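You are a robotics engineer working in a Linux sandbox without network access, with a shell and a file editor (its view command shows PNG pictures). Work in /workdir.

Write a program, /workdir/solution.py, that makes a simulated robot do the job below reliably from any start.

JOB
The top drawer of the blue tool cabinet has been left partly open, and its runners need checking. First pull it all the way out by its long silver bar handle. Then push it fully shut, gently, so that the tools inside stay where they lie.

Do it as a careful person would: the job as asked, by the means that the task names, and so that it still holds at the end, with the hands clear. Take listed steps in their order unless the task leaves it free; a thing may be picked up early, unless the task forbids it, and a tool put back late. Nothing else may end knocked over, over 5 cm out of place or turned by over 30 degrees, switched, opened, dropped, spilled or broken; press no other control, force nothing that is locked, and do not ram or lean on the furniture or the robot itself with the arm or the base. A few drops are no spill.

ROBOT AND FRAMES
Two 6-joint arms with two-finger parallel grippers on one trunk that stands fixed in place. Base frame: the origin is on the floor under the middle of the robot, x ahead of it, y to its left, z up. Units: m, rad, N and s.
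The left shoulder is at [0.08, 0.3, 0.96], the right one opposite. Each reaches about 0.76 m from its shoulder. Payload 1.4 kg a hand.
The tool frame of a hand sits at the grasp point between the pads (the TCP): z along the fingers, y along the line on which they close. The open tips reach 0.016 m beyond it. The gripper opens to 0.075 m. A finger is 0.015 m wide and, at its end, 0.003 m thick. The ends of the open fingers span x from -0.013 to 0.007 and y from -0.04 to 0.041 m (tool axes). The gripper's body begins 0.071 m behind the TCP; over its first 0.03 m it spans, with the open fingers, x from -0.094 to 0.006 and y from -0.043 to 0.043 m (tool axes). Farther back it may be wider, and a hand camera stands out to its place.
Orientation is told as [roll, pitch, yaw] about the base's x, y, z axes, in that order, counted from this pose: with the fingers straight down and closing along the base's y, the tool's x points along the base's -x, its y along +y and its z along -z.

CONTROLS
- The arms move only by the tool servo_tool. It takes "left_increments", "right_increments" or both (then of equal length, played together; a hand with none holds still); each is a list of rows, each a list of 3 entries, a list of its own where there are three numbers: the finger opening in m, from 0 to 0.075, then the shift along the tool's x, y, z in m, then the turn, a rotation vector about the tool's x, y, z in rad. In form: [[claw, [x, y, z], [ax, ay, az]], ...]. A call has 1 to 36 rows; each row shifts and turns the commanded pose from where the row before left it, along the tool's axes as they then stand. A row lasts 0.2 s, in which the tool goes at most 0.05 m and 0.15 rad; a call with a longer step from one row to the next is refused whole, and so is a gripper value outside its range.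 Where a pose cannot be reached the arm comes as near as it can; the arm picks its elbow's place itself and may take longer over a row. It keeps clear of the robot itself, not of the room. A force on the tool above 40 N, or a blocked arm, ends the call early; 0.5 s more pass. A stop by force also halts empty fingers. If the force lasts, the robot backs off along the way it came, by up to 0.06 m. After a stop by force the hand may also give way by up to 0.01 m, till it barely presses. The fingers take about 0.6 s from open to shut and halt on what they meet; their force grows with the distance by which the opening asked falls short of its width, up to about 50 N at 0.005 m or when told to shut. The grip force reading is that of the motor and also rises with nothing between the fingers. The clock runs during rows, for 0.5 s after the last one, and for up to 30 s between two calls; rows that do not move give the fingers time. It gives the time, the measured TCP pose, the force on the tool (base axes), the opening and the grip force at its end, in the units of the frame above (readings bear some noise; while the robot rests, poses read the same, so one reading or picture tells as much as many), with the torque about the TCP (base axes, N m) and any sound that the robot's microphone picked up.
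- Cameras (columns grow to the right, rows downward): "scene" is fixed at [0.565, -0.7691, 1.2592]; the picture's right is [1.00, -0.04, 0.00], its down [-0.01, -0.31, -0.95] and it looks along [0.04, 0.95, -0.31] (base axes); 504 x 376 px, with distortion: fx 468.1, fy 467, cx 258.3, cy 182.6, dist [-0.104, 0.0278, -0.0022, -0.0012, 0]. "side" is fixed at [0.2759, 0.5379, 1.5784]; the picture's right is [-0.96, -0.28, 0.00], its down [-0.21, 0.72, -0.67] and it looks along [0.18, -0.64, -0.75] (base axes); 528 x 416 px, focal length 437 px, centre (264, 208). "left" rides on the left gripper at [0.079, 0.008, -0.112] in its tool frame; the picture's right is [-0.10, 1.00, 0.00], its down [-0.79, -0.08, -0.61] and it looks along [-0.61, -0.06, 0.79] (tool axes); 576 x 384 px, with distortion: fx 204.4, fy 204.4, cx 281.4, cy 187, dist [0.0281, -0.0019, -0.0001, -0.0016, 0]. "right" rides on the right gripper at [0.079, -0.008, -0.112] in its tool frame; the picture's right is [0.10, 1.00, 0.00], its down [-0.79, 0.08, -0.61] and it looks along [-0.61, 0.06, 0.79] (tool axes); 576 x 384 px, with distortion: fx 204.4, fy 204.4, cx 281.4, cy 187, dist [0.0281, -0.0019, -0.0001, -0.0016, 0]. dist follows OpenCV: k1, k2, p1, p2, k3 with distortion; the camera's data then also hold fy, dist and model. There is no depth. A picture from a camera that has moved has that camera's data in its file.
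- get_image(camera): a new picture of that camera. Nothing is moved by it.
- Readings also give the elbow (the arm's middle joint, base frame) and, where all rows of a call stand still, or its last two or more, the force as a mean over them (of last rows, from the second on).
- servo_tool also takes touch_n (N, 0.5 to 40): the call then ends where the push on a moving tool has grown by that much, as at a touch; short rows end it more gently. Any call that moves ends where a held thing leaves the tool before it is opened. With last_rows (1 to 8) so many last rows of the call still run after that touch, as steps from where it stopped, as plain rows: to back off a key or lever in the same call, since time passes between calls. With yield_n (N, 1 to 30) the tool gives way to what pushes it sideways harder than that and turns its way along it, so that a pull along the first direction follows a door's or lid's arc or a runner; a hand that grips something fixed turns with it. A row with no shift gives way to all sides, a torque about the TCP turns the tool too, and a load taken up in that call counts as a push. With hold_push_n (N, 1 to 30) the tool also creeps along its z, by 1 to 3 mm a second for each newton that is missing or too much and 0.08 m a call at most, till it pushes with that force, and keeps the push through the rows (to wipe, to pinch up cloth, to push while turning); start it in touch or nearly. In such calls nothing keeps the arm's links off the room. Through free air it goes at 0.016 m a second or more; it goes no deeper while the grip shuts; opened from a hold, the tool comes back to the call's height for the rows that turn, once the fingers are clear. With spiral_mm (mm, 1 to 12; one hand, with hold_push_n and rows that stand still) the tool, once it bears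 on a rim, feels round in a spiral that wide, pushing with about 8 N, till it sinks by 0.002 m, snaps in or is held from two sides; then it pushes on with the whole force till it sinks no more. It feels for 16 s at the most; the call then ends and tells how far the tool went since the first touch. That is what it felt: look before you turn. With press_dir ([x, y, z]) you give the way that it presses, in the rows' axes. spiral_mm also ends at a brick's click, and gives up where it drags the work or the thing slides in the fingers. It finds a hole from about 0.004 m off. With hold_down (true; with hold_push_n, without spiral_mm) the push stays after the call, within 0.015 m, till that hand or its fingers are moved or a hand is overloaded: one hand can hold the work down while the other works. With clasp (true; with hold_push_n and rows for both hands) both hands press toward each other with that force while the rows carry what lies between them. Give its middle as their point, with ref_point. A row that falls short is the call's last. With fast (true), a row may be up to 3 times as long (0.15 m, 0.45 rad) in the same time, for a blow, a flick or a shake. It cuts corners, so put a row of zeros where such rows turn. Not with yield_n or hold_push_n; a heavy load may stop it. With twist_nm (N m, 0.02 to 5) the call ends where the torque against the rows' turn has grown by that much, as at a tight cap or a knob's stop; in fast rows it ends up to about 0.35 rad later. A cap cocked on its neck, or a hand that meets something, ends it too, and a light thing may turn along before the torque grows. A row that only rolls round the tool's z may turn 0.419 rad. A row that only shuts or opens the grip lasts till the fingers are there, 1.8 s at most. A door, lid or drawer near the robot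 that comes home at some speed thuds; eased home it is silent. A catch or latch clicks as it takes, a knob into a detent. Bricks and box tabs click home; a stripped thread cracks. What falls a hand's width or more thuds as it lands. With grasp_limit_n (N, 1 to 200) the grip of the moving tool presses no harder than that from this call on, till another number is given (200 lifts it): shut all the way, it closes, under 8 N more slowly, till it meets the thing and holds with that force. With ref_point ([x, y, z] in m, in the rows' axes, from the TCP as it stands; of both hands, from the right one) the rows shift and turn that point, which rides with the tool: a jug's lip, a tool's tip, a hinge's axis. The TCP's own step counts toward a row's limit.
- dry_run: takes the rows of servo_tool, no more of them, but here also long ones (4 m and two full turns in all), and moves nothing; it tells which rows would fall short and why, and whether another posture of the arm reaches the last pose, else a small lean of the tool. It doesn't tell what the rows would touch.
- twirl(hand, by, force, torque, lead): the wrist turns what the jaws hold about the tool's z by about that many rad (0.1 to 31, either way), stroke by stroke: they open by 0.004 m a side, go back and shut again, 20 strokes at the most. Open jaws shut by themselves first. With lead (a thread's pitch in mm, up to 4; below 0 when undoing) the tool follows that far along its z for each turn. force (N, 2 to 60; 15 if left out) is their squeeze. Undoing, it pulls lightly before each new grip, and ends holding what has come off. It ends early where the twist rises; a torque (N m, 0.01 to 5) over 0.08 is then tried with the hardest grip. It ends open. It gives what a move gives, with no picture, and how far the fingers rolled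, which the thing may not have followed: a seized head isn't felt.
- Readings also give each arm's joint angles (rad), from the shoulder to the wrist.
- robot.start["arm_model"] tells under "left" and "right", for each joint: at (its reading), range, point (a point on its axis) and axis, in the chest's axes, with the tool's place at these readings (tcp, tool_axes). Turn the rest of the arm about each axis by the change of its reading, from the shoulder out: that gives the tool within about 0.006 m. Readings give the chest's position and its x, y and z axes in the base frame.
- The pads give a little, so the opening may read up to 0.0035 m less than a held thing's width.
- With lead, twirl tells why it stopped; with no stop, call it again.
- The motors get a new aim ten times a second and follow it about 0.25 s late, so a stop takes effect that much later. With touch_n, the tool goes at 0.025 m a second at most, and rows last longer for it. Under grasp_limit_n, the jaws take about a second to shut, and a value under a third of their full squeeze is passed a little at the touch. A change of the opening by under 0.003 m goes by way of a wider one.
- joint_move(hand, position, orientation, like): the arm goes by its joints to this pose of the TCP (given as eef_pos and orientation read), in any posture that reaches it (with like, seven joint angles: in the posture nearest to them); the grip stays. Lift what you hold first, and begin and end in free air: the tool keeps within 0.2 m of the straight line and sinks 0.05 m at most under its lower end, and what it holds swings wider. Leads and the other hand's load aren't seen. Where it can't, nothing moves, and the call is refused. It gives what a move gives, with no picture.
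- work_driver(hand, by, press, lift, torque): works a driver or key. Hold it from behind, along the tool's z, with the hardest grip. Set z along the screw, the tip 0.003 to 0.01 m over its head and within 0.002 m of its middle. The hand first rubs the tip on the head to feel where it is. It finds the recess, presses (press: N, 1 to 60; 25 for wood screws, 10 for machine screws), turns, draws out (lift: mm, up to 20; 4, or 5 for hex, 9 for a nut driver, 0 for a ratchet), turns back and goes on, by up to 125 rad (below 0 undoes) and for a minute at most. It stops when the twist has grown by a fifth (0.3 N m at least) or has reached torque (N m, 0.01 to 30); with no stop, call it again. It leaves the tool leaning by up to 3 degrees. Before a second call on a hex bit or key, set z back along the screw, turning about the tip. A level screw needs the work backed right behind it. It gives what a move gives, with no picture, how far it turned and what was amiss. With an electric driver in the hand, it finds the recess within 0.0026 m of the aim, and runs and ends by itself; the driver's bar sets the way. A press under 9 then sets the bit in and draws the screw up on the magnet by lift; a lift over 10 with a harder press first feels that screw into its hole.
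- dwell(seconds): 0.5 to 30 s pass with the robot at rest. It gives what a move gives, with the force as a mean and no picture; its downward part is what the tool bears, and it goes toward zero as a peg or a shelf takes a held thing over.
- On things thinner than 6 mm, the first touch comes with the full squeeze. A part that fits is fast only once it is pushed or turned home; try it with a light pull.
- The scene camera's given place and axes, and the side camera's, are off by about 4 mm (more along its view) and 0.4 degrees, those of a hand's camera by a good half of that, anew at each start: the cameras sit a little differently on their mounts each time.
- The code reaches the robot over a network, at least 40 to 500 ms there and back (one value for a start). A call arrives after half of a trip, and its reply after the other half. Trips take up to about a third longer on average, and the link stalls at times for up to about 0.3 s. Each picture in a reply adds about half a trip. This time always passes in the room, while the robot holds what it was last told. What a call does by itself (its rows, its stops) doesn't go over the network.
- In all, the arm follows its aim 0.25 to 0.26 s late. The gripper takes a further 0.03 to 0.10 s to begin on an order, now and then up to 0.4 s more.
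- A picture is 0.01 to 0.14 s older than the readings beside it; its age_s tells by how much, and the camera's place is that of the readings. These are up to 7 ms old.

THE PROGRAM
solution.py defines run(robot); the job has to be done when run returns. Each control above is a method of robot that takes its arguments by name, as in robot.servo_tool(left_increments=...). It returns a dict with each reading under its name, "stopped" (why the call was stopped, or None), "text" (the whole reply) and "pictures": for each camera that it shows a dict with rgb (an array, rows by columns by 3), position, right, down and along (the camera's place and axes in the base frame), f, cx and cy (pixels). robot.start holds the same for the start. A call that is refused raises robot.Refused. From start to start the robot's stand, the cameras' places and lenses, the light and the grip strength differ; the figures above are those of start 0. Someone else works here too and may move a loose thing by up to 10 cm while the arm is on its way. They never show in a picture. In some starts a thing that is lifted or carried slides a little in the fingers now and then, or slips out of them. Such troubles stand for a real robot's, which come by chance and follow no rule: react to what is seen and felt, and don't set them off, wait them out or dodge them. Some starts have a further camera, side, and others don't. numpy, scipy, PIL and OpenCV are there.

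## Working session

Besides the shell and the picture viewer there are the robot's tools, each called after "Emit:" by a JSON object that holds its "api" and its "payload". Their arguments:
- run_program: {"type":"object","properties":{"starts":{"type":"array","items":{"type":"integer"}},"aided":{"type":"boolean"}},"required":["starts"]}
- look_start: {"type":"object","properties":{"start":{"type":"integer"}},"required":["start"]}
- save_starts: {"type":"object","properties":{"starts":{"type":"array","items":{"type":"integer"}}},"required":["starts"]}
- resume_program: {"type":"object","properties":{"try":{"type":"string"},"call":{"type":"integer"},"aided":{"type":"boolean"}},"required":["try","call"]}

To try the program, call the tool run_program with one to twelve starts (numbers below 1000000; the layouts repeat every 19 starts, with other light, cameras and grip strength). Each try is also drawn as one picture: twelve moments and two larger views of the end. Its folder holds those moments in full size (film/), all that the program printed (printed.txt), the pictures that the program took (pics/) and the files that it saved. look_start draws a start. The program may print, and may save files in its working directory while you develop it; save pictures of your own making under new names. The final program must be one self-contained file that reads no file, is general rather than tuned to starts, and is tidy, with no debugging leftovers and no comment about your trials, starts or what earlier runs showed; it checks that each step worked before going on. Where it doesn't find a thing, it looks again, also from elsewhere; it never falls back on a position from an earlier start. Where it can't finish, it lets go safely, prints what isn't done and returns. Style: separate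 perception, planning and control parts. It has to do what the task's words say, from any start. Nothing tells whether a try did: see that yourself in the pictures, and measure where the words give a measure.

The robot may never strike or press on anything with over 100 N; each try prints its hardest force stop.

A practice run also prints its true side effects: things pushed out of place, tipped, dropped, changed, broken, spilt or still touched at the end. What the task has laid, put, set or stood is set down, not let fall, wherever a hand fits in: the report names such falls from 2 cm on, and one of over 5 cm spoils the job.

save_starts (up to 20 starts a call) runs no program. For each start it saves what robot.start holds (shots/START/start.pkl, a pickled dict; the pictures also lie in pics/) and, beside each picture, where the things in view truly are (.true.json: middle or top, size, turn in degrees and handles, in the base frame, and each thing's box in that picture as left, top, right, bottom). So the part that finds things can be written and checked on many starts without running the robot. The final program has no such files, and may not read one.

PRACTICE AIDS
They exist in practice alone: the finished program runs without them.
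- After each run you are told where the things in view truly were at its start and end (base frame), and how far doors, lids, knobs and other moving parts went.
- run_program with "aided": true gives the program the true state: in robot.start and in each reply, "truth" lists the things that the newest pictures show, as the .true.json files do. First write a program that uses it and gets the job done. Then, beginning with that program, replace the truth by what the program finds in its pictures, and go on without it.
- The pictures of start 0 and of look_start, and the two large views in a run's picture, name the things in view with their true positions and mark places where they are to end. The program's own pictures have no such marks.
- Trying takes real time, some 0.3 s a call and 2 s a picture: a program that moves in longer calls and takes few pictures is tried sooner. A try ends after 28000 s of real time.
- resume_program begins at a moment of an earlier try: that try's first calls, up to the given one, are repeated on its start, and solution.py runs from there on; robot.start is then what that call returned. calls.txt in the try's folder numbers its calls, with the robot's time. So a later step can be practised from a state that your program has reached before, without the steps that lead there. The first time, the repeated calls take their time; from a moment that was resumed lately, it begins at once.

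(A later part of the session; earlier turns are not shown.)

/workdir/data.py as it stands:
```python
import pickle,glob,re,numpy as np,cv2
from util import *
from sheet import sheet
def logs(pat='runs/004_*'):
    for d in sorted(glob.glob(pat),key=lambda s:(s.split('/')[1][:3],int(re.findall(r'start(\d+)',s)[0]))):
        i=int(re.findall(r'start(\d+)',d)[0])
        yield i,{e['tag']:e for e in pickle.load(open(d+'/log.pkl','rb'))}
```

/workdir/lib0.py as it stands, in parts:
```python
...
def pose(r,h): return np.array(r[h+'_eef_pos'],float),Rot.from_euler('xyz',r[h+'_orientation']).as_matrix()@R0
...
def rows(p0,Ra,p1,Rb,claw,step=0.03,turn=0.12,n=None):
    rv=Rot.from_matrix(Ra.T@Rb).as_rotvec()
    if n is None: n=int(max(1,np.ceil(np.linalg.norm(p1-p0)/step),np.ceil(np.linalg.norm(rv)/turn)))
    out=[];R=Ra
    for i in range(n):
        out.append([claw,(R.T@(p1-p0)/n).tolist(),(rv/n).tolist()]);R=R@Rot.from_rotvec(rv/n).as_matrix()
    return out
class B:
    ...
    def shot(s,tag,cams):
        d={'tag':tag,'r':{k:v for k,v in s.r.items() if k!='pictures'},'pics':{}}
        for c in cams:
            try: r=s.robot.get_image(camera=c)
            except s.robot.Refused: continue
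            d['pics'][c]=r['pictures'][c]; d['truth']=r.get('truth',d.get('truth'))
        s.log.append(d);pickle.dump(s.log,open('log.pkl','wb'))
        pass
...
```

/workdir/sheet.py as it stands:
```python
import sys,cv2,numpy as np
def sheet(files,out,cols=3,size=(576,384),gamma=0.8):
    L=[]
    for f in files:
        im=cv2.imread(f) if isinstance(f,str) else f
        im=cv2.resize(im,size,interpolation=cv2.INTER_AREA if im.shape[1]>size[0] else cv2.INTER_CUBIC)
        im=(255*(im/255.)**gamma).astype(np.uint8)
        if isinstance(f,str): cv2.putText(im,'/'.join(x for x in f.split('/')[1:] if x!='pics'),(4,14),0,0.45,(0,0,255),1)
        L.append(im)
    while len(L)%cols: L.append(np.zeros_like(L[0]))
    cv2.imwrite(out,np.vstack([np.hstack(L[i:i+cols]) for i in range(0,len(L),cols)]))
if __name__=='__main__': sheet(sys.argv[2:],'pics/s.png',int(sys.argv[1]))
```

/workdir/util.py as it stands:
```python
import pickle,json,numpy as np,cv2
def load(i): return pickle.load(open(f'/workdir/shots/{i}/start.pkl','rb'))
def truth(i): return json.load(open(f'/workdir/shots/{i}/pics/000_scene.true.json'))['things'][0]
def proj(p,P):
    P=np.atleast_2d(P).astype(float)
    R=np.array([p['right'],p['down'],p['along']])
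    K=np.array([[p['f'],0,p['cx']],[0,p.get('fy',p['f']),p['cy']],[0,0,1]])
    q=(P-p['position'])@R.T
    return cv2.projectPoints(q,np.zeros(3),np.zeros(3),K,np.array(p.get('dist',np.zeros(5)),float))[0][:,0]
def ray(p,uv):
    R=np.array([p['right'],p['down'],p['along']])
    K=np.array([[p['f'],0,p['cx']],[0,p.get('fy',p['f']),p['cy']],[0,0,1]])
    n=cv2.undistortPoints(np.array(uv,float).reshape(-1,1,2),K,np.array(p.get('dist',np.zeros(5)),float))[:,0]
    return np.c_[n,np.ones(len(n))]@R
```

View /workdir/pics/s.png

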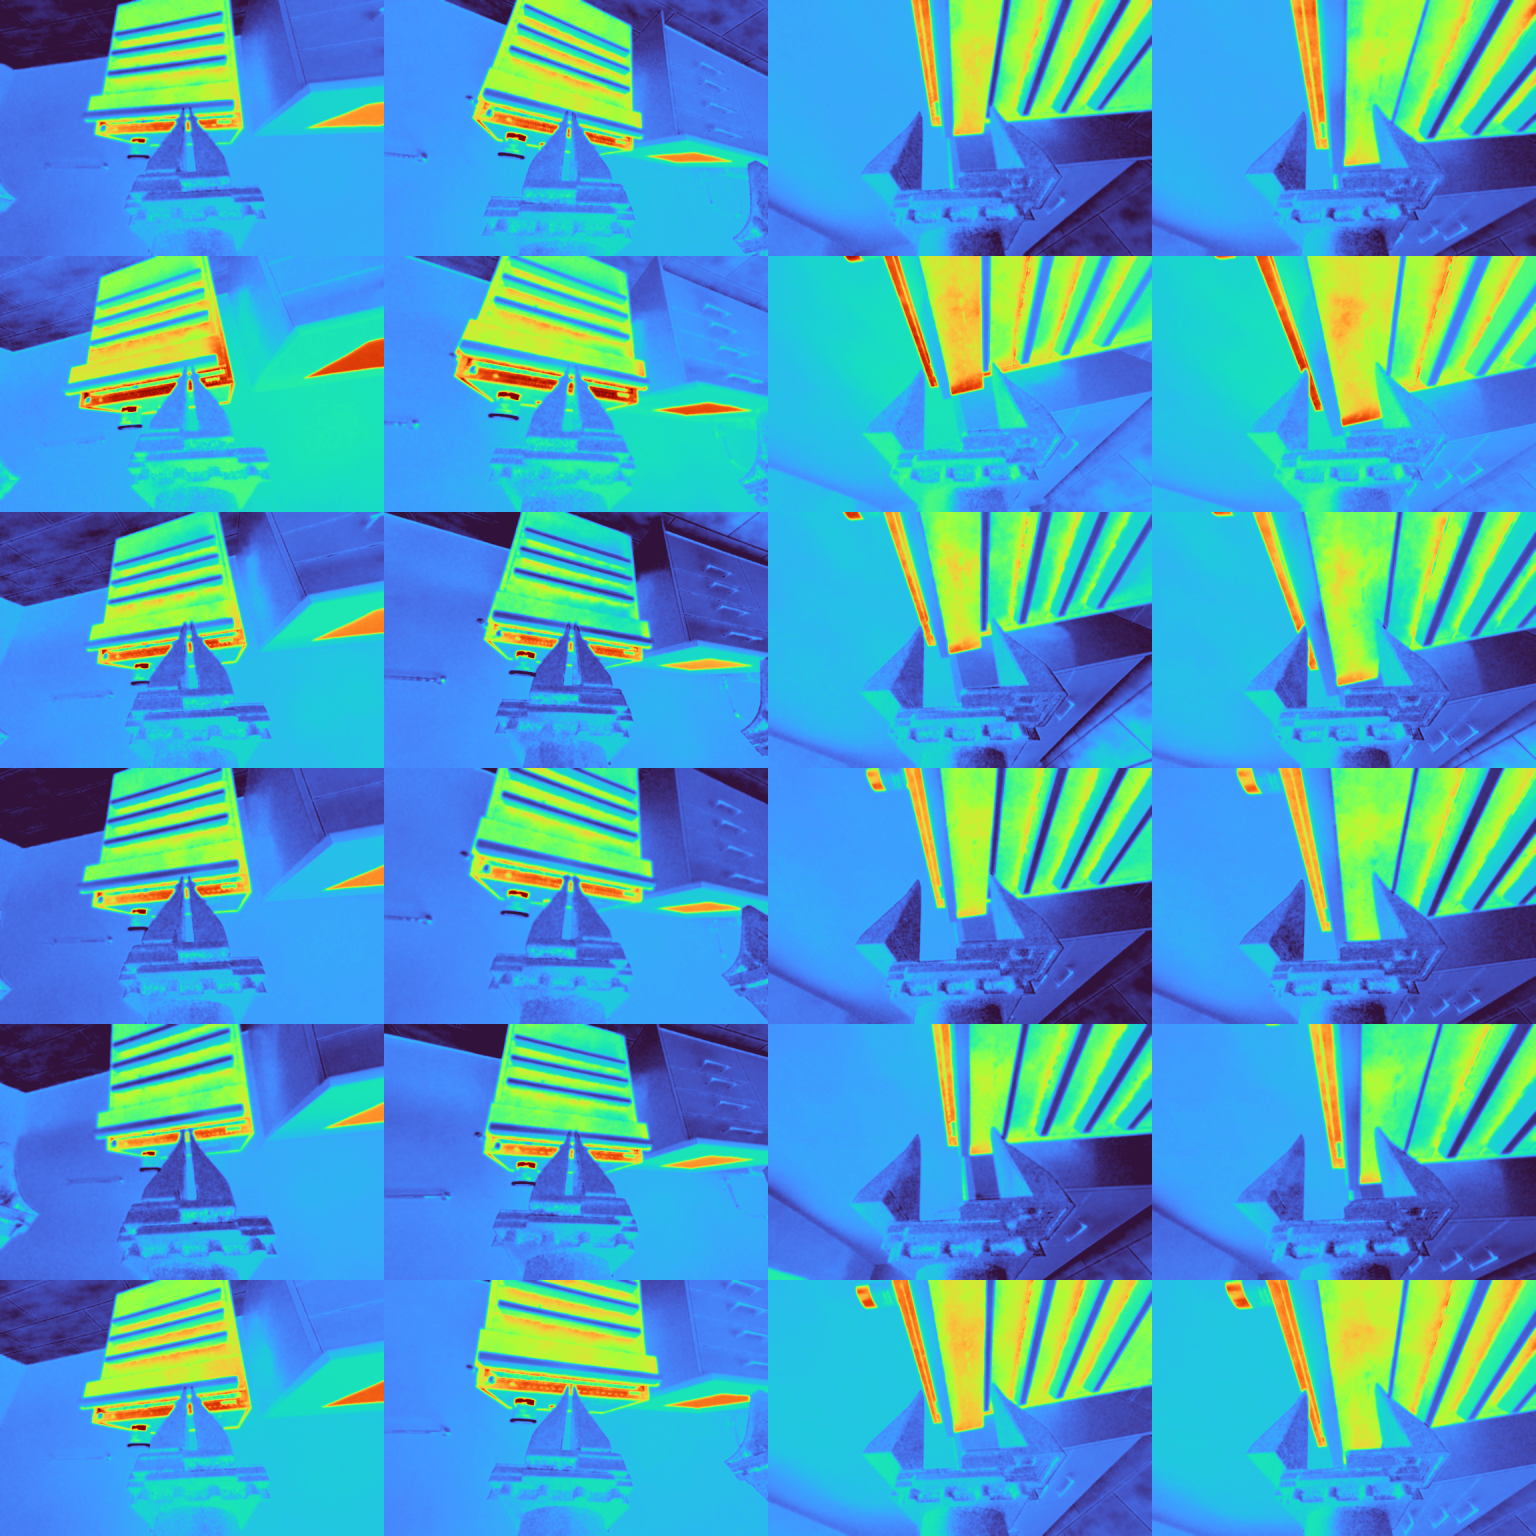

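```bash
cd /workdir; sed -n 17,22p runs/003_start0/calls.txt; cat lib0.py > solution.py; cat >> solution.py <<'E'
def run(robot):
    b=B(robot);out=open('out.txt','w')
    cmd=[0.]
    def slide(d,n,tag,**k):
        p,R=pose(b.r,'left')
        b.r=r=robot.servo_tool(left_increments=rows(p,R,p+[d,0,0],R,0,n=n),**k);cmd[0]+=d
        t=[x['now'] for x in r.get('truth',[]) if x['name'].startswith('top tool')]
        ex=[l[:90] for l in r['text'].split('\n') if not l.startswith(('t:','left_','right_','chest','left joints allow','right joints allow','stops so'))]
        print(tag,r['t'],f'{cmd[0]:.4f}',r['left_eef_pos'],r['left_contact_force'],r['left_grip_width'],t,r['left_joint angles'][4],r['left_joint angles'][6],ex,file=out,flush=True)
        return r
    slide(-0.012,6,'start')
    slide(-0.14,35,'pull',touch_n=12)
    slide(-0.13,35,'pull',touch_n=12)
    for i in range(30):
        r=slide(-0.003,2,'small')
        if r['left_contact_force'][0]>33 or r['stopped']: break
    b.shot('out',['left'])
    for i in range(4): slide(0.006,3,'back')
    slide(0.03,15,'back')
    slide(-0.07,35,'pull 10mm/s',touch_n=10)
    slide(0.02,10,'back')
    slide(0.16,35,'push',touch_n=12)
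    r=slide(0.16,35,'push',touch_n=12)
    slide(0.708-r['left_eef_pos'][0],10,'push')
    for i in range(30):
        r=slide(0.002,2,'small')
        if r['left_contact_force'][0]<-30 or r['stopped']: break
    for i in range(16): slide(-0.003,2,'reopen')
    slide(0.05,35,'push 7mm/s',touch_n=10)
    for i in range(30):
        r=slide(0.002,2,'small')
        if r['left_contact_force'][0]<-25 or r['stopped']: break
E
```

```text
17 21.0 s servo_tool
18 21.3 s get_image
19 23.1 s servo_tool
20 29.5 s servo_tool
21 31.1 s servo_tool
22 32.7 s servo_tool
```

Emit:
{"api": "resume_program", "payload": {"try": "003_start0", "call": 18, "aided": true}}

```text
start 0: the program ran to its end; ended at 155 s after 83 calls; force stops 2, the hardest at 40 N; side effects: cabinet drawer5 is still touched; picture: runs/005_start0/film.png
truly, at the start (base frame, m): top tool cabinet drawer middle [0.802, -0.1, 0.852], slid to 0.08 (shut 0.0, open 0.375)
truly, at the end (base frame, m): top tool cabinet drawer middle [0.882, -0.1, 0.852], slid to 0.0 (shut 0.0, open 0.375); kitchen scale tare button middle [0.862, 0.015, 0.979], slid to -0.0 (shut 0.0, open 0.002); hex key set middle [0.899, -0.04, 0.833], turned 175.0 degrees; kitchen scale middle [0.948, 0.07, 0.969], turned -90.0 degrees; stubby screwdriver middle [0.889, -0.13, 0.835], turned -175.0 degrees; pliers middle [0.928, 0.088, 0.827], turned -178.0 degrees; second tool cabinet drawer middle [0.882, -0.1, 0.726], slid to 0.0 (shut 0.0, open 0.375); nut driver middle [0.949, -0.22, 0.834], turned 178.0 degrees; contact cleaner can middle [1.038, -0.15, 1.041], turned -100.0 degrees; third tool cabinet drawer middle [0.882, -0.1, 0.599], slid to 0.0 (shut 0.0, open 0.375); soda crystals tub middle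 [0.938, -0.3, 1.014], turned -90.0 degrees; lid middle [1.038, -0.15, 1.113], turned -100.0 degrees; lid middle [0.938, -0.3, 1.066], turned -90.0 degrees; flat screwdriver middle [0.949, -0.31, 0.834], turned -178.0 degrees
truly, parts that move: top tool cabinet drawer slides from 0 (shut) to 375 (open) mm: 80 at the start, -0 to 375 on the way, 0 at the end; kitchen scale tare button slides from 0 (shut) to 2 (open) mm: -0 at the start, -0 to -0 on the way, -0 at the end; second tool cabinet drawer slides from 0 (shut) to 375 (open) mm: 0 at the start, 0 to 0 on the way, 0 at the end; third tool cabinet drawer slides from 0 (shut) to 375 (open) mm: 0 at the start, 0 to 0 on the way, 0 at the end
```

```bash
cd /workdir; cat runs/005_start0/out.txt | sed 's/stopped in row/row/; s/(left hand): the force on the tool//' | cut -c1-170
```

```text
start 22.6 -0.0120 [0.6449, 0.017, 0.9358] [9.5, -3.8, 0.0] 0.0268 [0.0839] -0.894 1.686 []
pull 30.4 -0.1520 [0.5049, 0.0155, 0.9344] [7.7, -3.6, -5.0] 0.0269 [0.2231] -1.169 1.73 []
pull 38.2 -0.2820 [0.3739, 0.0145, 0.932] [6.4, 0.3, -7.0] 0.0274 [0.3536] -1.208 1.857 []
small 39.4 -0.2850 [0.3712, 0.0143, 0.9319] [7.5, 1.0, -7.5] 0.0274 [0.3561] -1.206 1.861 []
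small 40.6 -0.2880 [0.3683, 0.0141, 0.9318] [6.9, 0.2, -7.5] 0.0274 [0.359] -1.204 1.864 []
small 41.8 -0.2910 [0.3653, 0.0143, 0.9316] [7.1, -1.1, -7.4] 0.0274 [0.3622] -1.201 1.869 []
small 42.9 -0.2940 [0.3623, 0.0142, 0.9314] [7.3, 0.9, -6.3] 0.0274 [0.3652] -1.196 1.876 []
small 44.2 -0.2970 [0.3586, 0.014, 0.9316] [6.3, -0.4, -5.8] 0.0274 [0.3686] -1.19 1.883 []
small 45.4 -0.3000 [0.3567, 0.0142, 0.9312] [7.2, -0.5, -6.9] 0.0274 [0.3708] -1.187 1.887 []
small 46.5 -0.3030 [0.353, 0.0143, 0.9313] [5.9, -1.4, -6.5] 0.0274 [0.3744] -1.183 1.894 []
small 47.7 -0.3060 [0.3519, 0.0139, 0.931] [9.9, -1.0, -6.8] 0.0274 [0.375] -1.178 1.897 []
small 48.9 -0.3090 [0.3516, 0.0137, 0.931] [12.3, -1.8, -8.5] 0.0274 [0.375] -1.171 1.901 []
small 50.1 -0.3120 [0.3513, 0.0134, 0.9312] [17.8, -1.9, -10.5] 0.0275 [0.375] -1.166 1.904 []
small 51.3 -0.3150 [0.3509, 0.013, 0.9311] [20.2, -1.7, -9.5] 0.0275 [0.375] -1.159 1.908 []
small 52.5 -0.3180 [0.3507, 0.0129, 0.9314] [23.2, -3.2, -10.0] 0.0279 [0.375] -1.145 1.915 []
small 53.6 -0.3210 [0.3502, 0.0126, 0.9314] [28.3, -4.3, -10.4] 0.0279 [0.375] -1.136 1.92 []
small 54.8 -0.3240 [0.3498, 0.012, 0.9312] [30.7, -4.7, -10.6] 0.0279 [0.375] -1.127 1.923 []
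small 56.0 -0.3270 [0.3495, 0.012, 0.9311] [34.1, -7.1, -12.7] 0.028 [0.375] -1.122 1.927 []
back 57.8 -0.3210 [0.3503, 0.0125, 0.9312] [26.2, -5.5, -9.4] 0.028 [0.375] -1.126 1.923 []
back 59.2 -0.3150 [0.3507, 0.0131, 0.9315] [21.1, -5.4, -8.6] 0.028 [0.375] -1.133 1.92 []
back 60.6 -0.3090 [0.3514, 0.0137, 0.9312] [13.3, -3.5, -6.6] 0.028 [0.375] -1.14 1.915 []
back 62.0 -0.3030 [0.3522, 0.0141, 0.931] [6.6, -3.6, -4.2] 0.028 [0.375] -1.145 1.911 []
back 65.7 -0.2730 [0.3716, 0.0168, 0.9311] [-9.4, 2.0, -0.3] 0.028 [0.3587] -1.18 1.874 []
pull 10mm/s 68.2 -0.3430 [0.3693, 0.0147, 0.9313] [0.1, 0.7, 0.1] 0.0279 [0.3586] -1.175 1.888 ['row 9  changed by as much as was asked; the c']
back 71.0 -0.3230 [0.382, 0.0167, 0.9313] [-9.5, 4.0, -0.5] 0.0279 [0.3482] -1.192 1.866 []
push 78.8 -0.1630 [0.5441, 0.0179, 0.9338] [-6.8, 6.6, -0.3] 0.0279 [0.1856] -1.061 1.737 []
push 86.6 -0.0030 [0.7058, 0.0166, 0.9357] [-11.8, 6.3, 0.4] 0.0277 [0.0233] -0.679 1.691 []
push 89.4 -0.0008 [0.7075, 0.0166, 0.9357] [-11.2, 5.3, 1.1] 0.0277 [0.0215] -0.674 1.691 []
small 90.6 0.0012 [0.7092, 0.0163, 0.9355] [-9.9, 5.6, 0.4] 0.0277 [0.0197] -0.668 1.691 []
small 91.8 0.0032 [0.7119, 0.0164, 0.9357] [-9.8, 6.0, -0.4] 0.0277 [0.017] -0.66 1.691 []
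small 93.0 0.0052 [0.7133, 0.0162, 0.9354] [-13.3, 7.4, 2.4] 0.0277 [0.0156] -0.654 1.689 []
small 94.1 0.0072 [0.716, 0.0164, 0.9359] [-8.8, 4.7, 0.6] 0.0277 [0.0128] -0.646 1.689 []
small 95.3 0.0092 [0.7185, 0.0163, 0.9358] [-7.6, 4.4, -0.6] 0.0273 [0.0101] -0.637 1.689 []
small 96.5 0.0112 [0.7202, 0.0164, 0.936] [-6.5, 3.9, -0.1] 0.0273 [0.0085] -0.632 1.688 []
small 97.7 0.0132 [0.7228, 0.0161, 0.9358] [-9.6, 5.8, 0.8] 0.0273 [0.006] -0.625 1.688 []
small 98.9 0.0152 [0.7235, 0.0164, 0.9362] [-8.2, 4.0, 0.6] 0.0273 [0.0052] -0.621 1.688 []
small 100.1 0.0172 [0.7265, 0.0164, 0.9361] [-6.8, 3.7, 0.9] 0.0273 [0.0025] -0.613 1.688 []
small 101.2 0.0192 [0.728, 0.0163, 0.9359] [-9.5, 5.1, 0.5] 0.0273 [0.0009] -0.606 1.688 ['heard: click']
small 102.4 0.0212 [0.7297, 0.0169, 0.9355] [-16.9, 7.8, 0.8] 0.0274 [-0.0] -0.6 1.688 []
small 103.8 0.0232 [0.7295, 0.018, 0.937] [-0.7, -0.3, -3.2] 0.027 [-0.0] -0.621 1.681 ['row 2  passed its limit at 40 N (the readings']
reopen 105.0 0.0202 [0.7285, 0.0175, 0.9373] [9.4, -4.7, -2.9] 0.0268 [0.0006] -0.641 1.681 []
reopen 106.3 0.0172 [0.7271, 0.0168, 0.9378] [19.1, -9.4, -6.8] 0.0267 [0.0017] -0.665 1.679 []
reopen 107.5 0.0142 [0.724, 0.0166, 0.9376] [13.6, -6.4, -5.1] 0.0262 [0.0045] -0.682 1.679 []
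reopen 108.7 0.0112 [0.722, 0.0168, 0.9376] [13.8, -6.6, -5.7] 0.0262 [0.0064] -0.691 1.679 []
reopen 109.9 0.0082 [0.7176, 0.0177, 0.9381] [16.7, -8.3, -6.6] 0.0262 [0.0108] -0.709 1.679 []
reopen 111.0 0.0052 [0.7154, 0.0166, 0.9373] [12.3, -4.9, -5.5] 0.0262 [0.0129] -0.716 1.679 []
reopen 112.2 0.0022 [0.7118, 0.0167, 0.9377] [12.8, -5.9, -5.7] 0.0262 [0.0166] -0.73 1.681 []
reopen 113.4 -0.0008 [0.7086, 0.0167, 0.9374] [10.2, -4.5, -5.4] 0.0262 [0.0197] -0.74 1.681 []
reopen 114.6 -0.0038 [0.7066, 0.017, 0.9375] [12.6, -6.0, -6.8] 0.0262 [0.0218] -0.749 1.681 []
reopen 115.8 -0.0068 [0.7033, 0.0167, 0.9373] [10.6, -5.3, -5.2] 0.0262 [0.0249] -0.757 1.681 []
reopen 117.0 -0.0098 [0.7006, 0.0168, 0.9372] [9.1, -4.3, -5.5] 0.0262 [0.0279] -0.768 1.681 []
reopen 118.2 -0.0128 [0.6972, 0.0169, 0.9372] [8.9, -5.3, -5.4] 0.0262 [0.0309] -0.778 1.681 []
reopen 119.3 -0.0158 [0.694, 0.0168, 0.9369] [8.8, -3.9, -5.6] 0.0262 [0.0341] -0.789 1.681 []
reopen 120.5 -0.0188 [0.6913, 0.0168, 0.9371] [9.2, -5.1, -5.1] 0.0262 [0.0369] -0.798 1.682 []
reopen 121.7 -0.0218 [0.6885, 0.0166, 0.9369] [8.8, -5.4, -5.5] 0.0262 [0.0397] -0.806 1.682 []
reopen 122.9 -0.0248 [0.6847, 0.0164, 0.9371] [10.0, -4.3, -6.0] 0.0262 [0.0435] -0.819 1.682 []
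push 7mm/s 124.8 0.0252 [0.6853, 0.019, 0.9367] [4.2, -2.7, -2.6] 0.0261 [0.0435] -0.833 1.676 ['row 5  changed by as much as was asked; the c']
small 125.9 0.0272 [0.6856, 0.0192, 0.9359] [-5.7, 0.9, -1.0] 0.0261 [0.0435] -0.833 1.676 []
small 127.1 0.0292 [0.6858, 0.0199, 0.9358] [-8.6, 3.6, 0.2] 0.0261 [0.0435] -0.833 1.676 []
small 128.3 0.0312 [0.6882, 0.0198, 0.9358] [-11.7, 5.1, 0.0] 0.0261 [0.0409] -0.827 1.674 []
small 129.5 0.0332 [0.6899, 0.0197, 0.9362] [-9.9, 5.0, -1.2] 0.0258 [0.0394] -0.822 1.672 []
small 130.7 0.0352 [0.6913, 0.02, 0.9359] [-15.0, 7.0, 1.4] 0.0258 [0.038] -0.817 1.672 []
small 131.9 0.0372 [0.6936, 0.0196, 0.9361] [-10.2, 5.1, -0.9] 0.0258 [0.0356] -0.812 1.67 []
small 133.0 0.0392 [0.6953, 0.0198, 0.9362] [-10.1, 5.0, 0.5] 0.0258 [0.034] -0.806 1.67 []
small 134.2 0.0412 [0.6979, 0.0201, 0.9364] [-10.5, 4.7, 0.1] 0.0258 [0.0315] -0.798 1.669 []
small 135.4 0.0432 [0.7, 0.0199, 0.9361] [-12.9, 7.0, -0.7] 0.0258 [0.0294] -0.791 1.669 []
small 136.6 0.0452 [0.7014, 0.02, 0.9362] [-10.9, 5.4, 0.2] 0.0258 [0.028] -0.787 1.669 []
small 137.8 0.0472 [0.7045, 0.0198, 0.9358] [-14.4, 7.1, 0.5] 0.0258 [0.025] -0.778 1.667 []
small 138.9 0.0492 [0.7057, 0.0197, 0.9363] [-10.3, 5.1, 0.3] 0.0258 [0.0235] -0.773 1.667 []
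small 140.1 0.0512 [0.7085, 0.0199, 0.936] [-10.7, 4.5, -1.3] 0.0258 [0.0209] -0.764 1.667 []
small 141.3 0.0532 [0.7103, 0.02, 0.9362] [-11.2, 5.4, -1.3] 0.0258 [0.0192] -0.757 1.667 []
small 142.5 0.0552 [0.7123, 0.0198, 0.9363] [-9.3, 4.7, -0.1] 0.0258 [0.0171] -0.75 1.667 []
small 143.7 0.0572 [0.7141, 0.02, 0.9362] [-16.6, 7.6, 2.5] 0.0258 [0.0155] -0.745 1.667 []
small 144.9 0.0592 [0.7165, 0.0199, 0.9366] [-9.4, 4.2, -0.4] 0.0258 [0.0127] -0.735 1.665 []
small 146.1 0.0612 [0.7187, 0.0197, 0.9363] [-10.6, 5.5, -0.6] 0.0258 [0.0106] -0.728 1.665 []
small 147.2 0.0632 [0.721, 0.0194, 0.9366] [-6.5, 3.4, -1.3] 0.0258 [0.0082] -0.719 1.665 []
small 148.4 0.0652 [0.7228, 0.0199, 0.9368] [-8.3, 4.1, -1.8] 0.0258 [0.0064] -0.712 1.665 []
small 149.6 0.0672 [0.7253, 0.02, 0.9365] [-9.9, 5.4, -1.1] 0.0258 [0.004] -0.702 1.665 []
small 150.8 0.0692 [0.7278, 0.0198, 0.9366] [-6.7, 3.5, -1.5] 0.0258 [0.0016] -0.693 1.665 []
small 152.0 0.0712 [0.7287, 0.0198, 0.9367] [-9.5, 4.4, -1.1] 0.0258 [0.0008] -0.689 1.663 ['heard: click']
small 153.2 0.0732 [0.7297, 0.02, 0.9363] [-18.8, 7.9, -0.2] 0.0258 [-0.0] -0.684 1.663 []
small 154.7 0.0752 [0.7294, 0.0199, 0.9372] [1.1, -1.0, -3.1] 0.0255 [0.0] -0.705 1.658 ['row 2  passed its limit at 40 N (the readings']
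```

```bash
cd /workdir; cat > p2.py <<'E'
from dataclasses import dataclass
import cv2
import numpy as np
from scipy.optimize import least_squares
from scipy.spatial.transform import Rotation

LIP_HEIGHT = 0.022
PLATE_DEPTH = 0.035

def turn(rotvec):
    return Rotation.from_rotvec(rotvec).as_matrix()

def runs_of(flags):
    """The (first, past-the-last) index pairs of the stretches where flags is true."""
    edges = np.flatnonzero(np.diff(np.r_[0, flags.astype(int), 0]))
    return edges.reshape(-1, 2)

def blueness(rgb):
    rgb = cv2.GaussianBlur(rgb.astype(np.float32), (0, 0), 0.6)
    return np.log((rgb[..., 2] + 8) / (rgb[..., 0] + 8))

class FrontView:
    SCALE = 300
    def __init__(self, picture, guess=np.eye(3), spread=0.1):
        self.position = np.array(picture["position"], float)
        self.K = np.array([[picture["f"], 0, picture["cx"]],
                           [0, picture.get("fy", picture["f"]), picture["cy"]], [0, 0, 1]])
        dist = np.array(picture.get("dist", np.zeros(5)), float)
        self.inside = cv2.undistort(np.ones(picture["rgb"].shape[:2], np.float32), self.K, dist) > 0.99
        self.rgb = cv2.undistort(picture["rgb"], self.K, dist)
        blue = blueness(self.rgb)
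        plain, paint = np.percentile(blue[self.inside], [40, 95])
        self.contrast = paint - plain
        self.blue = (blue - plain) / max(self.contrast, 0.2)
        self.axes = np.array([picture["right"], picture["down"], picture["along"]]).T
        self.square = self._find_square(guess, spread)

    def _edges(self):
        detector = cv2.createLineSegmentDetector()
        layers = (255 * (self.rgb[..., 0] / 255) ** 0.6, np.clip(60 + 110 * self.blue, 0, 255))
        found = [detector.detect(layer.astype(np.uint8))[0] for layer in layers]
        ends = np.concatenate([f.reshape(-1, 2, 2) for f in found if f is not None]).astype(float)
        length = np.linalg.norm(ends[:, 0] - ends[:, 1], axis=1)
        paint = cv2.GaussianBlur(self.blue, (0, 0), 1.5) > 0.5
        near = cv2.dilate(paint.astype(np.uint8), np.ones((9, 9), np.uint8))
        near &= cv2.erode(self.inside.astype(np.uint8), np.ones((7, 7), np.uint8))
        share = np.linspace(0.1, 0.9, 9)[None, :, None]
        at = np.clip(ends[:, :1] * (1 - share) + ends[:, 1:] * share, 0, np.array(near.shape[::-1]) - 1).astype(int)
        keep = (length > 15) & (near[at[..., 1], at[..., 0]].mean(axis=1) > 0.7)
        self.dbg=ends[keep]
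        rays = np.dstack([ends[keep], np.ones((keep.sum(), 2))]) @ (self.axes @ np.linalg.inv(self.K)).T
        normals = np.cross(rays[:, 0], rays[:, 1])
        return normals / np.linalg.norm(normals, axis=1, keepdims=True), length[keep]

    def _find_square(self, guess, spread):
        normals, length = self._edges()
        normals = normals @ guess.T
        tilt, yaw = np.linspace(-2, 2, 13) * spread, np.linspace(-4, 4, 25) * spread
        grid = np.stack(np.meshgrid(tilt, tilt, yaw), -1).reshape(-1, 3)
        misfit = np.abs(turn(grid)[:, 1:] @ normals.T).min(axis=1)
        start = grid[(np.exp(-0.5 * (misfit / 0.03) ** 2) @ length).argmax()]
        weight = np.minimum(length, 120) / 0.3
        def residual(x):
            return np.r_[weight * np.abs(turn(x)[1:] @ normals.T).min(axis=0), x / spread]
        fit = least_squares(residual, start, loss="cauchy", f_scale=1.5)
        self.res=np.abs(turn(fit.x)[1:] @ normals.T)*weight
        return turn(fit.x) @ guess

    def sample(self, layer, across, up):
        a, b = np.meshgrid(across, up)
        pixel = np.dstack([np.ones_like(a), a, b]) @ (self.square @ self.axes @ self.K.T)
        uv = (pixel[..., :2] / np.maximum(pixel[..., 2:], 1e-3)).astype(np.float32)
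        layer = np.where(self.inside, layer, np.nan).astype(np.float32)
        return cv2.remap(layer, uv[..., 0], uv[..., 1], cv2.INTER_LINEAR, borderValue=float('nan'))
E
cat > t2.py <<'E'
from data import *
from p2 import *
import time
L=[]
for i,l in logs():
    o=f'{i:2d} '
    for tag,c in [('survey0','left'),('survey1','left'),('survey0','right'),('survey1','right'),('l15h','left'),('l15','left'),('l09','left'),('l045','left'),('l045h','left')]:
        p=l[tag]['pics'][c];t=time.time()
        v=FrontView(p);x=Rotation.from_matrix(v.square).as_rotvec();o+=' '.join(f'{v:4.1f}' for v in np.degrees(x))+' | '
        if i in (1,7,8,15) and tag in('survey0','l045'):
            im=v.rgb[:,:,::-1].copy()
            for a,ee in zip(v.dbg,v.res.T):
                cv2.line(im,tuple(int(v) for v in a[0]),tuple(int(v) for v in a[1]),(0,0,255) if ee.min()>3 else ((0,255,0) if ee.argmin()==0 else (255,255,0)),1)
            L.append(im)
            r=v.sample(v.blue,np.linspace(1.6,-1.6,576),np.linspace(0.4,-1.7,384))
            L.append(cv2.applyColorMap(np.clip(np.nan_to_num(r,nan=-1)*100+60,0,255).astype(np.uint8),cv2.COLORMAP_TURBO))
    print(o,round(time.time()-t,2))
sheet(L,'pics/s.png',6,(320,240),0.8)
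E
python3 t2.py
```

```text
 1 -3.5 -0.5  3.9 | -3.6 -0.4  3.8 | -4.1  0.8  3.7 | -4.1  1.0  3.7 | -5.0 -0.9  0.1 | -4.9 -0.9  0.2 | -4.9 -0.7  0.1 | -4.9 -1.0  0.1 | -5.1 -0.7 -0.1 |  0.09
 3  2.3  1.8  0.7 |  3.1  1.1  0.7 | -2.0  3.2  1.4 | -1.0  3.2  1.3 |  2.8  1.6  0.7 |  2.8  1.8  0.9 |  2.4  2.1  1.1 |  2.2  2.1  1.1 |  2.4  2.3  1.0 |  0.11
 4 -3.0  0.3  1.4 | -2.9  0.4  1.3 |  0.1 -0.6  2.5 | -0.0 -0.9  2.6 | -2.3 -0.5 -1.4 | -2.2 -0.3 -1.4 | -2.3 -0.4 -1.4 | -2.3 -0.5 -1.3 | -2.3 -0.3 -1.5 |  0.09
 5 -0.9 -2.3 -0.7 | -1.1 -2.3 -0.6 | -1.9  1.6  0.6 | -1.7  1.8  0.6 | -0.5 -2.1 -0.8 | -0.4 -2.2 -0.4 | -0.4 -2.2 -0.6 | -0.4 -2.3 -0.6 | -0.3 -2.2 -0.7 |  0.07
 6 -2.5 -0.9  4.0 | -2.6 -1.3  4.0 | -3.0 -3.0  0.4 | -3.6 -2.3  0.2 | -4.3 -1.2  0.9 | -4.3 -1.0  0.9 | -4.4 -1.3  0.6 | -4.3 -1.1  0.7 | -4.3 -1.0  0.8 |  0.1
 7  0.8  2.6  1.1 |  1.3  2.5  1.1 | -1.1  2.1 -0.3 | -0.8  2.2 -0.2 |  0.9  2.6 -0.4 |  0.9  2.4 -0.4 |  0.7  2.7 -0.3 |  0.5  3.0 -0.2 |  0.5  3.0 -0.0 |  0.08
 8 -1.6  0.0  0.5 | -1.5 -0.0  0.5 | -0.9 -2.3  2.0 | -1.3 -2.3  2.0 | -0.9 -0.7 -1.0 | -0.8 -0.6 -0.9 | -0.8 -0.7 -0.7 | -0.8 -0.8 -0.9 | -0.8 -1.0 -0.9 |  0.07
12  3.0  1.6  1.8 |  3.6  0.8  1.9 | -2.6 -1.8  1.4 | -3.0 -1.5  1.4 |  2.0  1.5  2.4 |  1.9  1.6  2.3 |  1.6  1.9  2.2 |  1.4  2.1  2.2 |  1.6  2.1  2.3 |  0.09
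13  5.7  1.9 -1.0 |  6.3  1.2 -0.8 |  0.5  0.2 -1.6 |  0.6  0.3 -1.4 |  5.6  3.1  2.1 |  5.5  3.2  2.1 |  5.3  3.4  2.0 |  5.2  3.6  2.0 |  5.2  3.7  1.9 |  0.1
15 -1.8 -5.9 -0.8 | -2.5 -5.4 -0.7 |  2.7  1.4 -1.9 |  2.9  1.1 -1.8 | -1.7 -4.9 -0.5 | -1.6 -5.2 -0.3 | -1.4 -5.2 -0.4 | -1.1 -5.1  0.1 | -1.0 -5.3 -0.5 |  0.09
17  1.7  0.0  0.7 |  1.7 -0.3  0.9 |  0.5 -3.9 -0.6 |  0.0 -4.0 -0.5 |  0.9  0.3  1.1 |  1.0  0.3  1.4 |  0.8  0.0  1.3 |  0.7 -7.1  1.4 |  0.8 -8.7  1.5 |  0.13
18 -1.5  2.2  0.6 | -1.0  2.3  0.6 |  3.4 -4.9 -2.4 |  2.6 -5.3 -2.3 |  0.3  1.4 -1.6 |  0.3  1.6 -1.6 |  0.1  1.4 -1.8 | -0.1  1.3 -1.8 | -0.1  1.7 -1.8 |  0.11
```

View /workdir/pics/s.png

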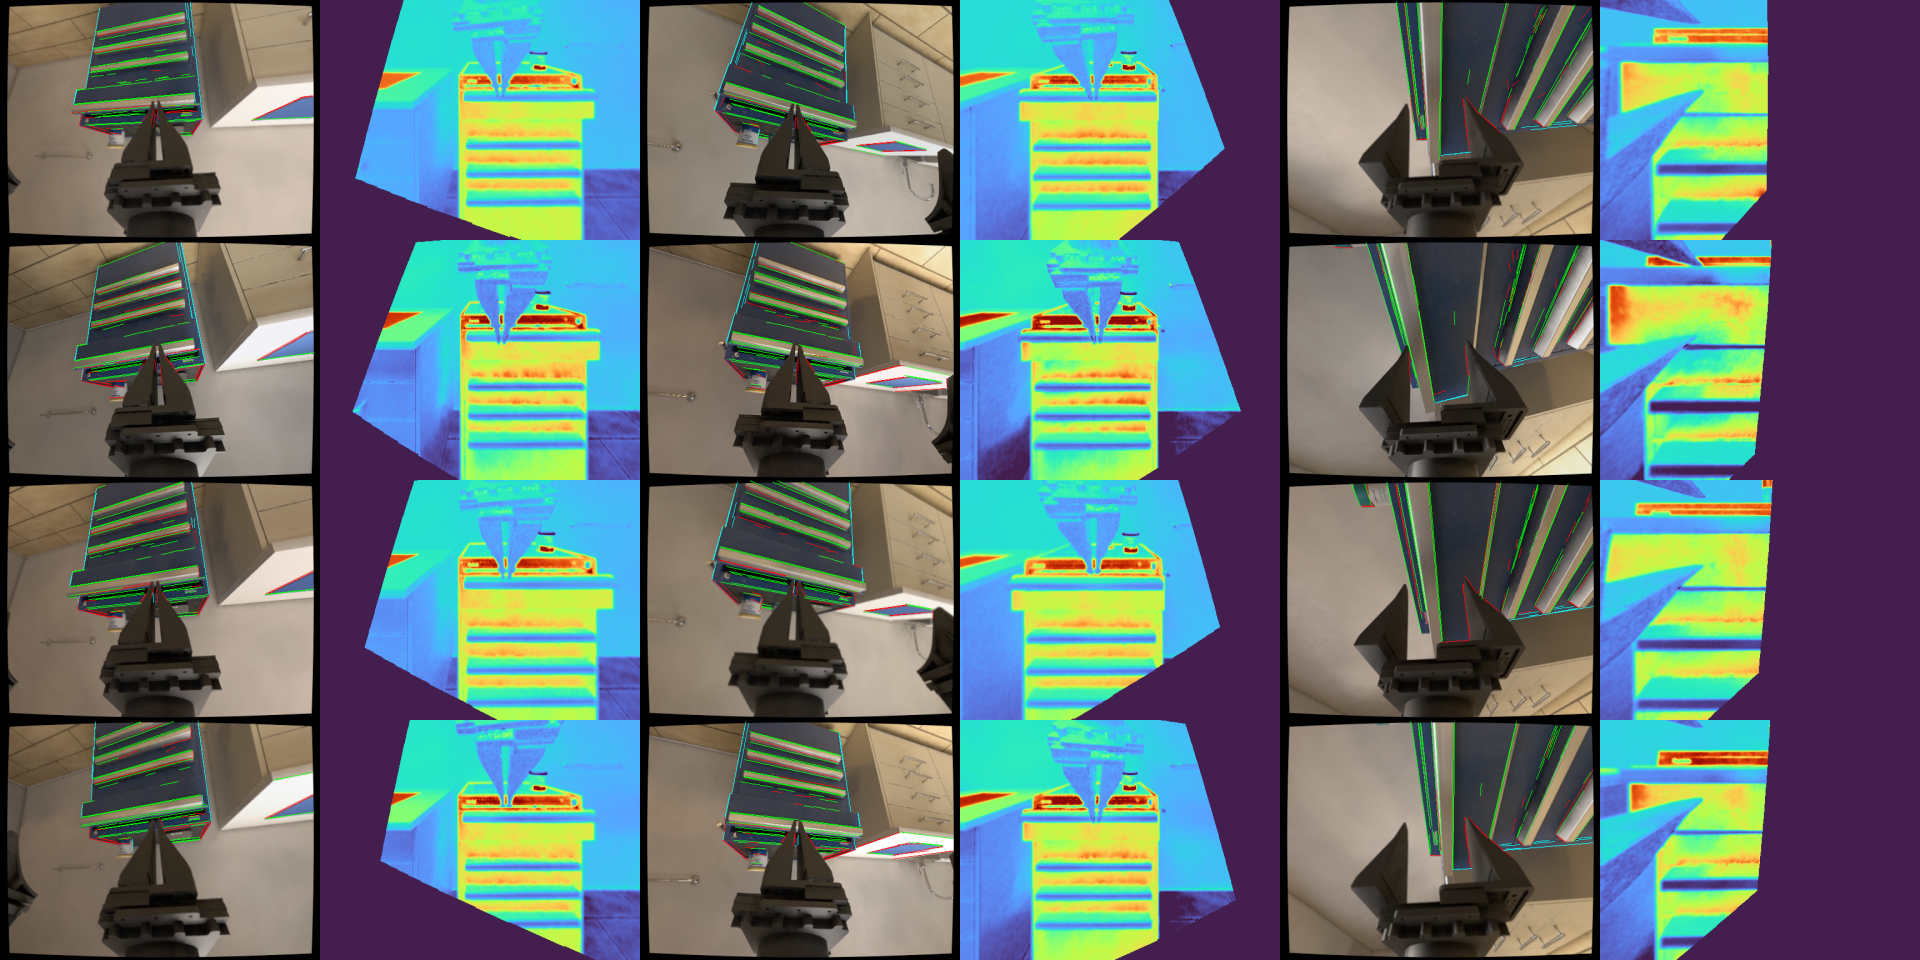

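```bash
cd /workdir; python3 -c "import matplotlib; print(matplotlib.__version__)"; cat > t3.py <<'E'
from data import *
from p2 import *
import warnings;warnings.simplefilter('ignore')
L=[]
up=np.arange(0.7,-1.0,-1/300)
def plot(bl,red,txt):
    im=np.full((200,len(up),3),255,np.uint8)
    for y in (0,0.5,1): cv2.line(im,(0,int(160-80*y)),(len(up),int(160-80*y)),(200,200,200),1)
    for v,c in ((160-80*bl,(255,0,0)),(199-red*0.9,(0,0,255))):
        ok=np.isfinite(v);cv2.polylines(im,[np.c_[np.arange(len(up))[ok],v[ok]].astype(np.int32)],False,c,1)
    cv2.putText(im,txt,(4,14),0,0.5,(0,0,0),1);return im
for i,l in logs():
    if i not in (1,3,7,8,15,17,18): continue
    g=np.eye(3)
    for tag,c in [('survey0','right'),('l15h','left'),('l15','left'),('l045','left')]:
        p=l[tag]['pics'][c]
        v=FrontView(p) if tag in('survey0','l15h') else FrontView(p,g,0.02)
        g=v.square
        ac=np.linspace(-0.2,0.6,100) if tag[0]=='s' else np.linspace(0.0,0.5,100)
        L.append(plot(np.nanmedian(v.sample(v.blue,ac,up),1),np.nanmedian(v.sample(v.rgb[...,0],ac,up),1),f'{i} {tag} {np.degrees(Rotation.from_matrix(g).as_rotvec()).round(1)}'))
sheet(L,'pics/s.png',4,(510,200),1)
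E
python3 t3.py
```

```text
Traceback (most recent call last):
  File "<string>", line 1, in <module>
    import matplotlib; print(matplotlib.__version__)
    ^^^^^^^^^^^^^^^^^
ModuleNotFoundError: No module named 'matplotlib'
```

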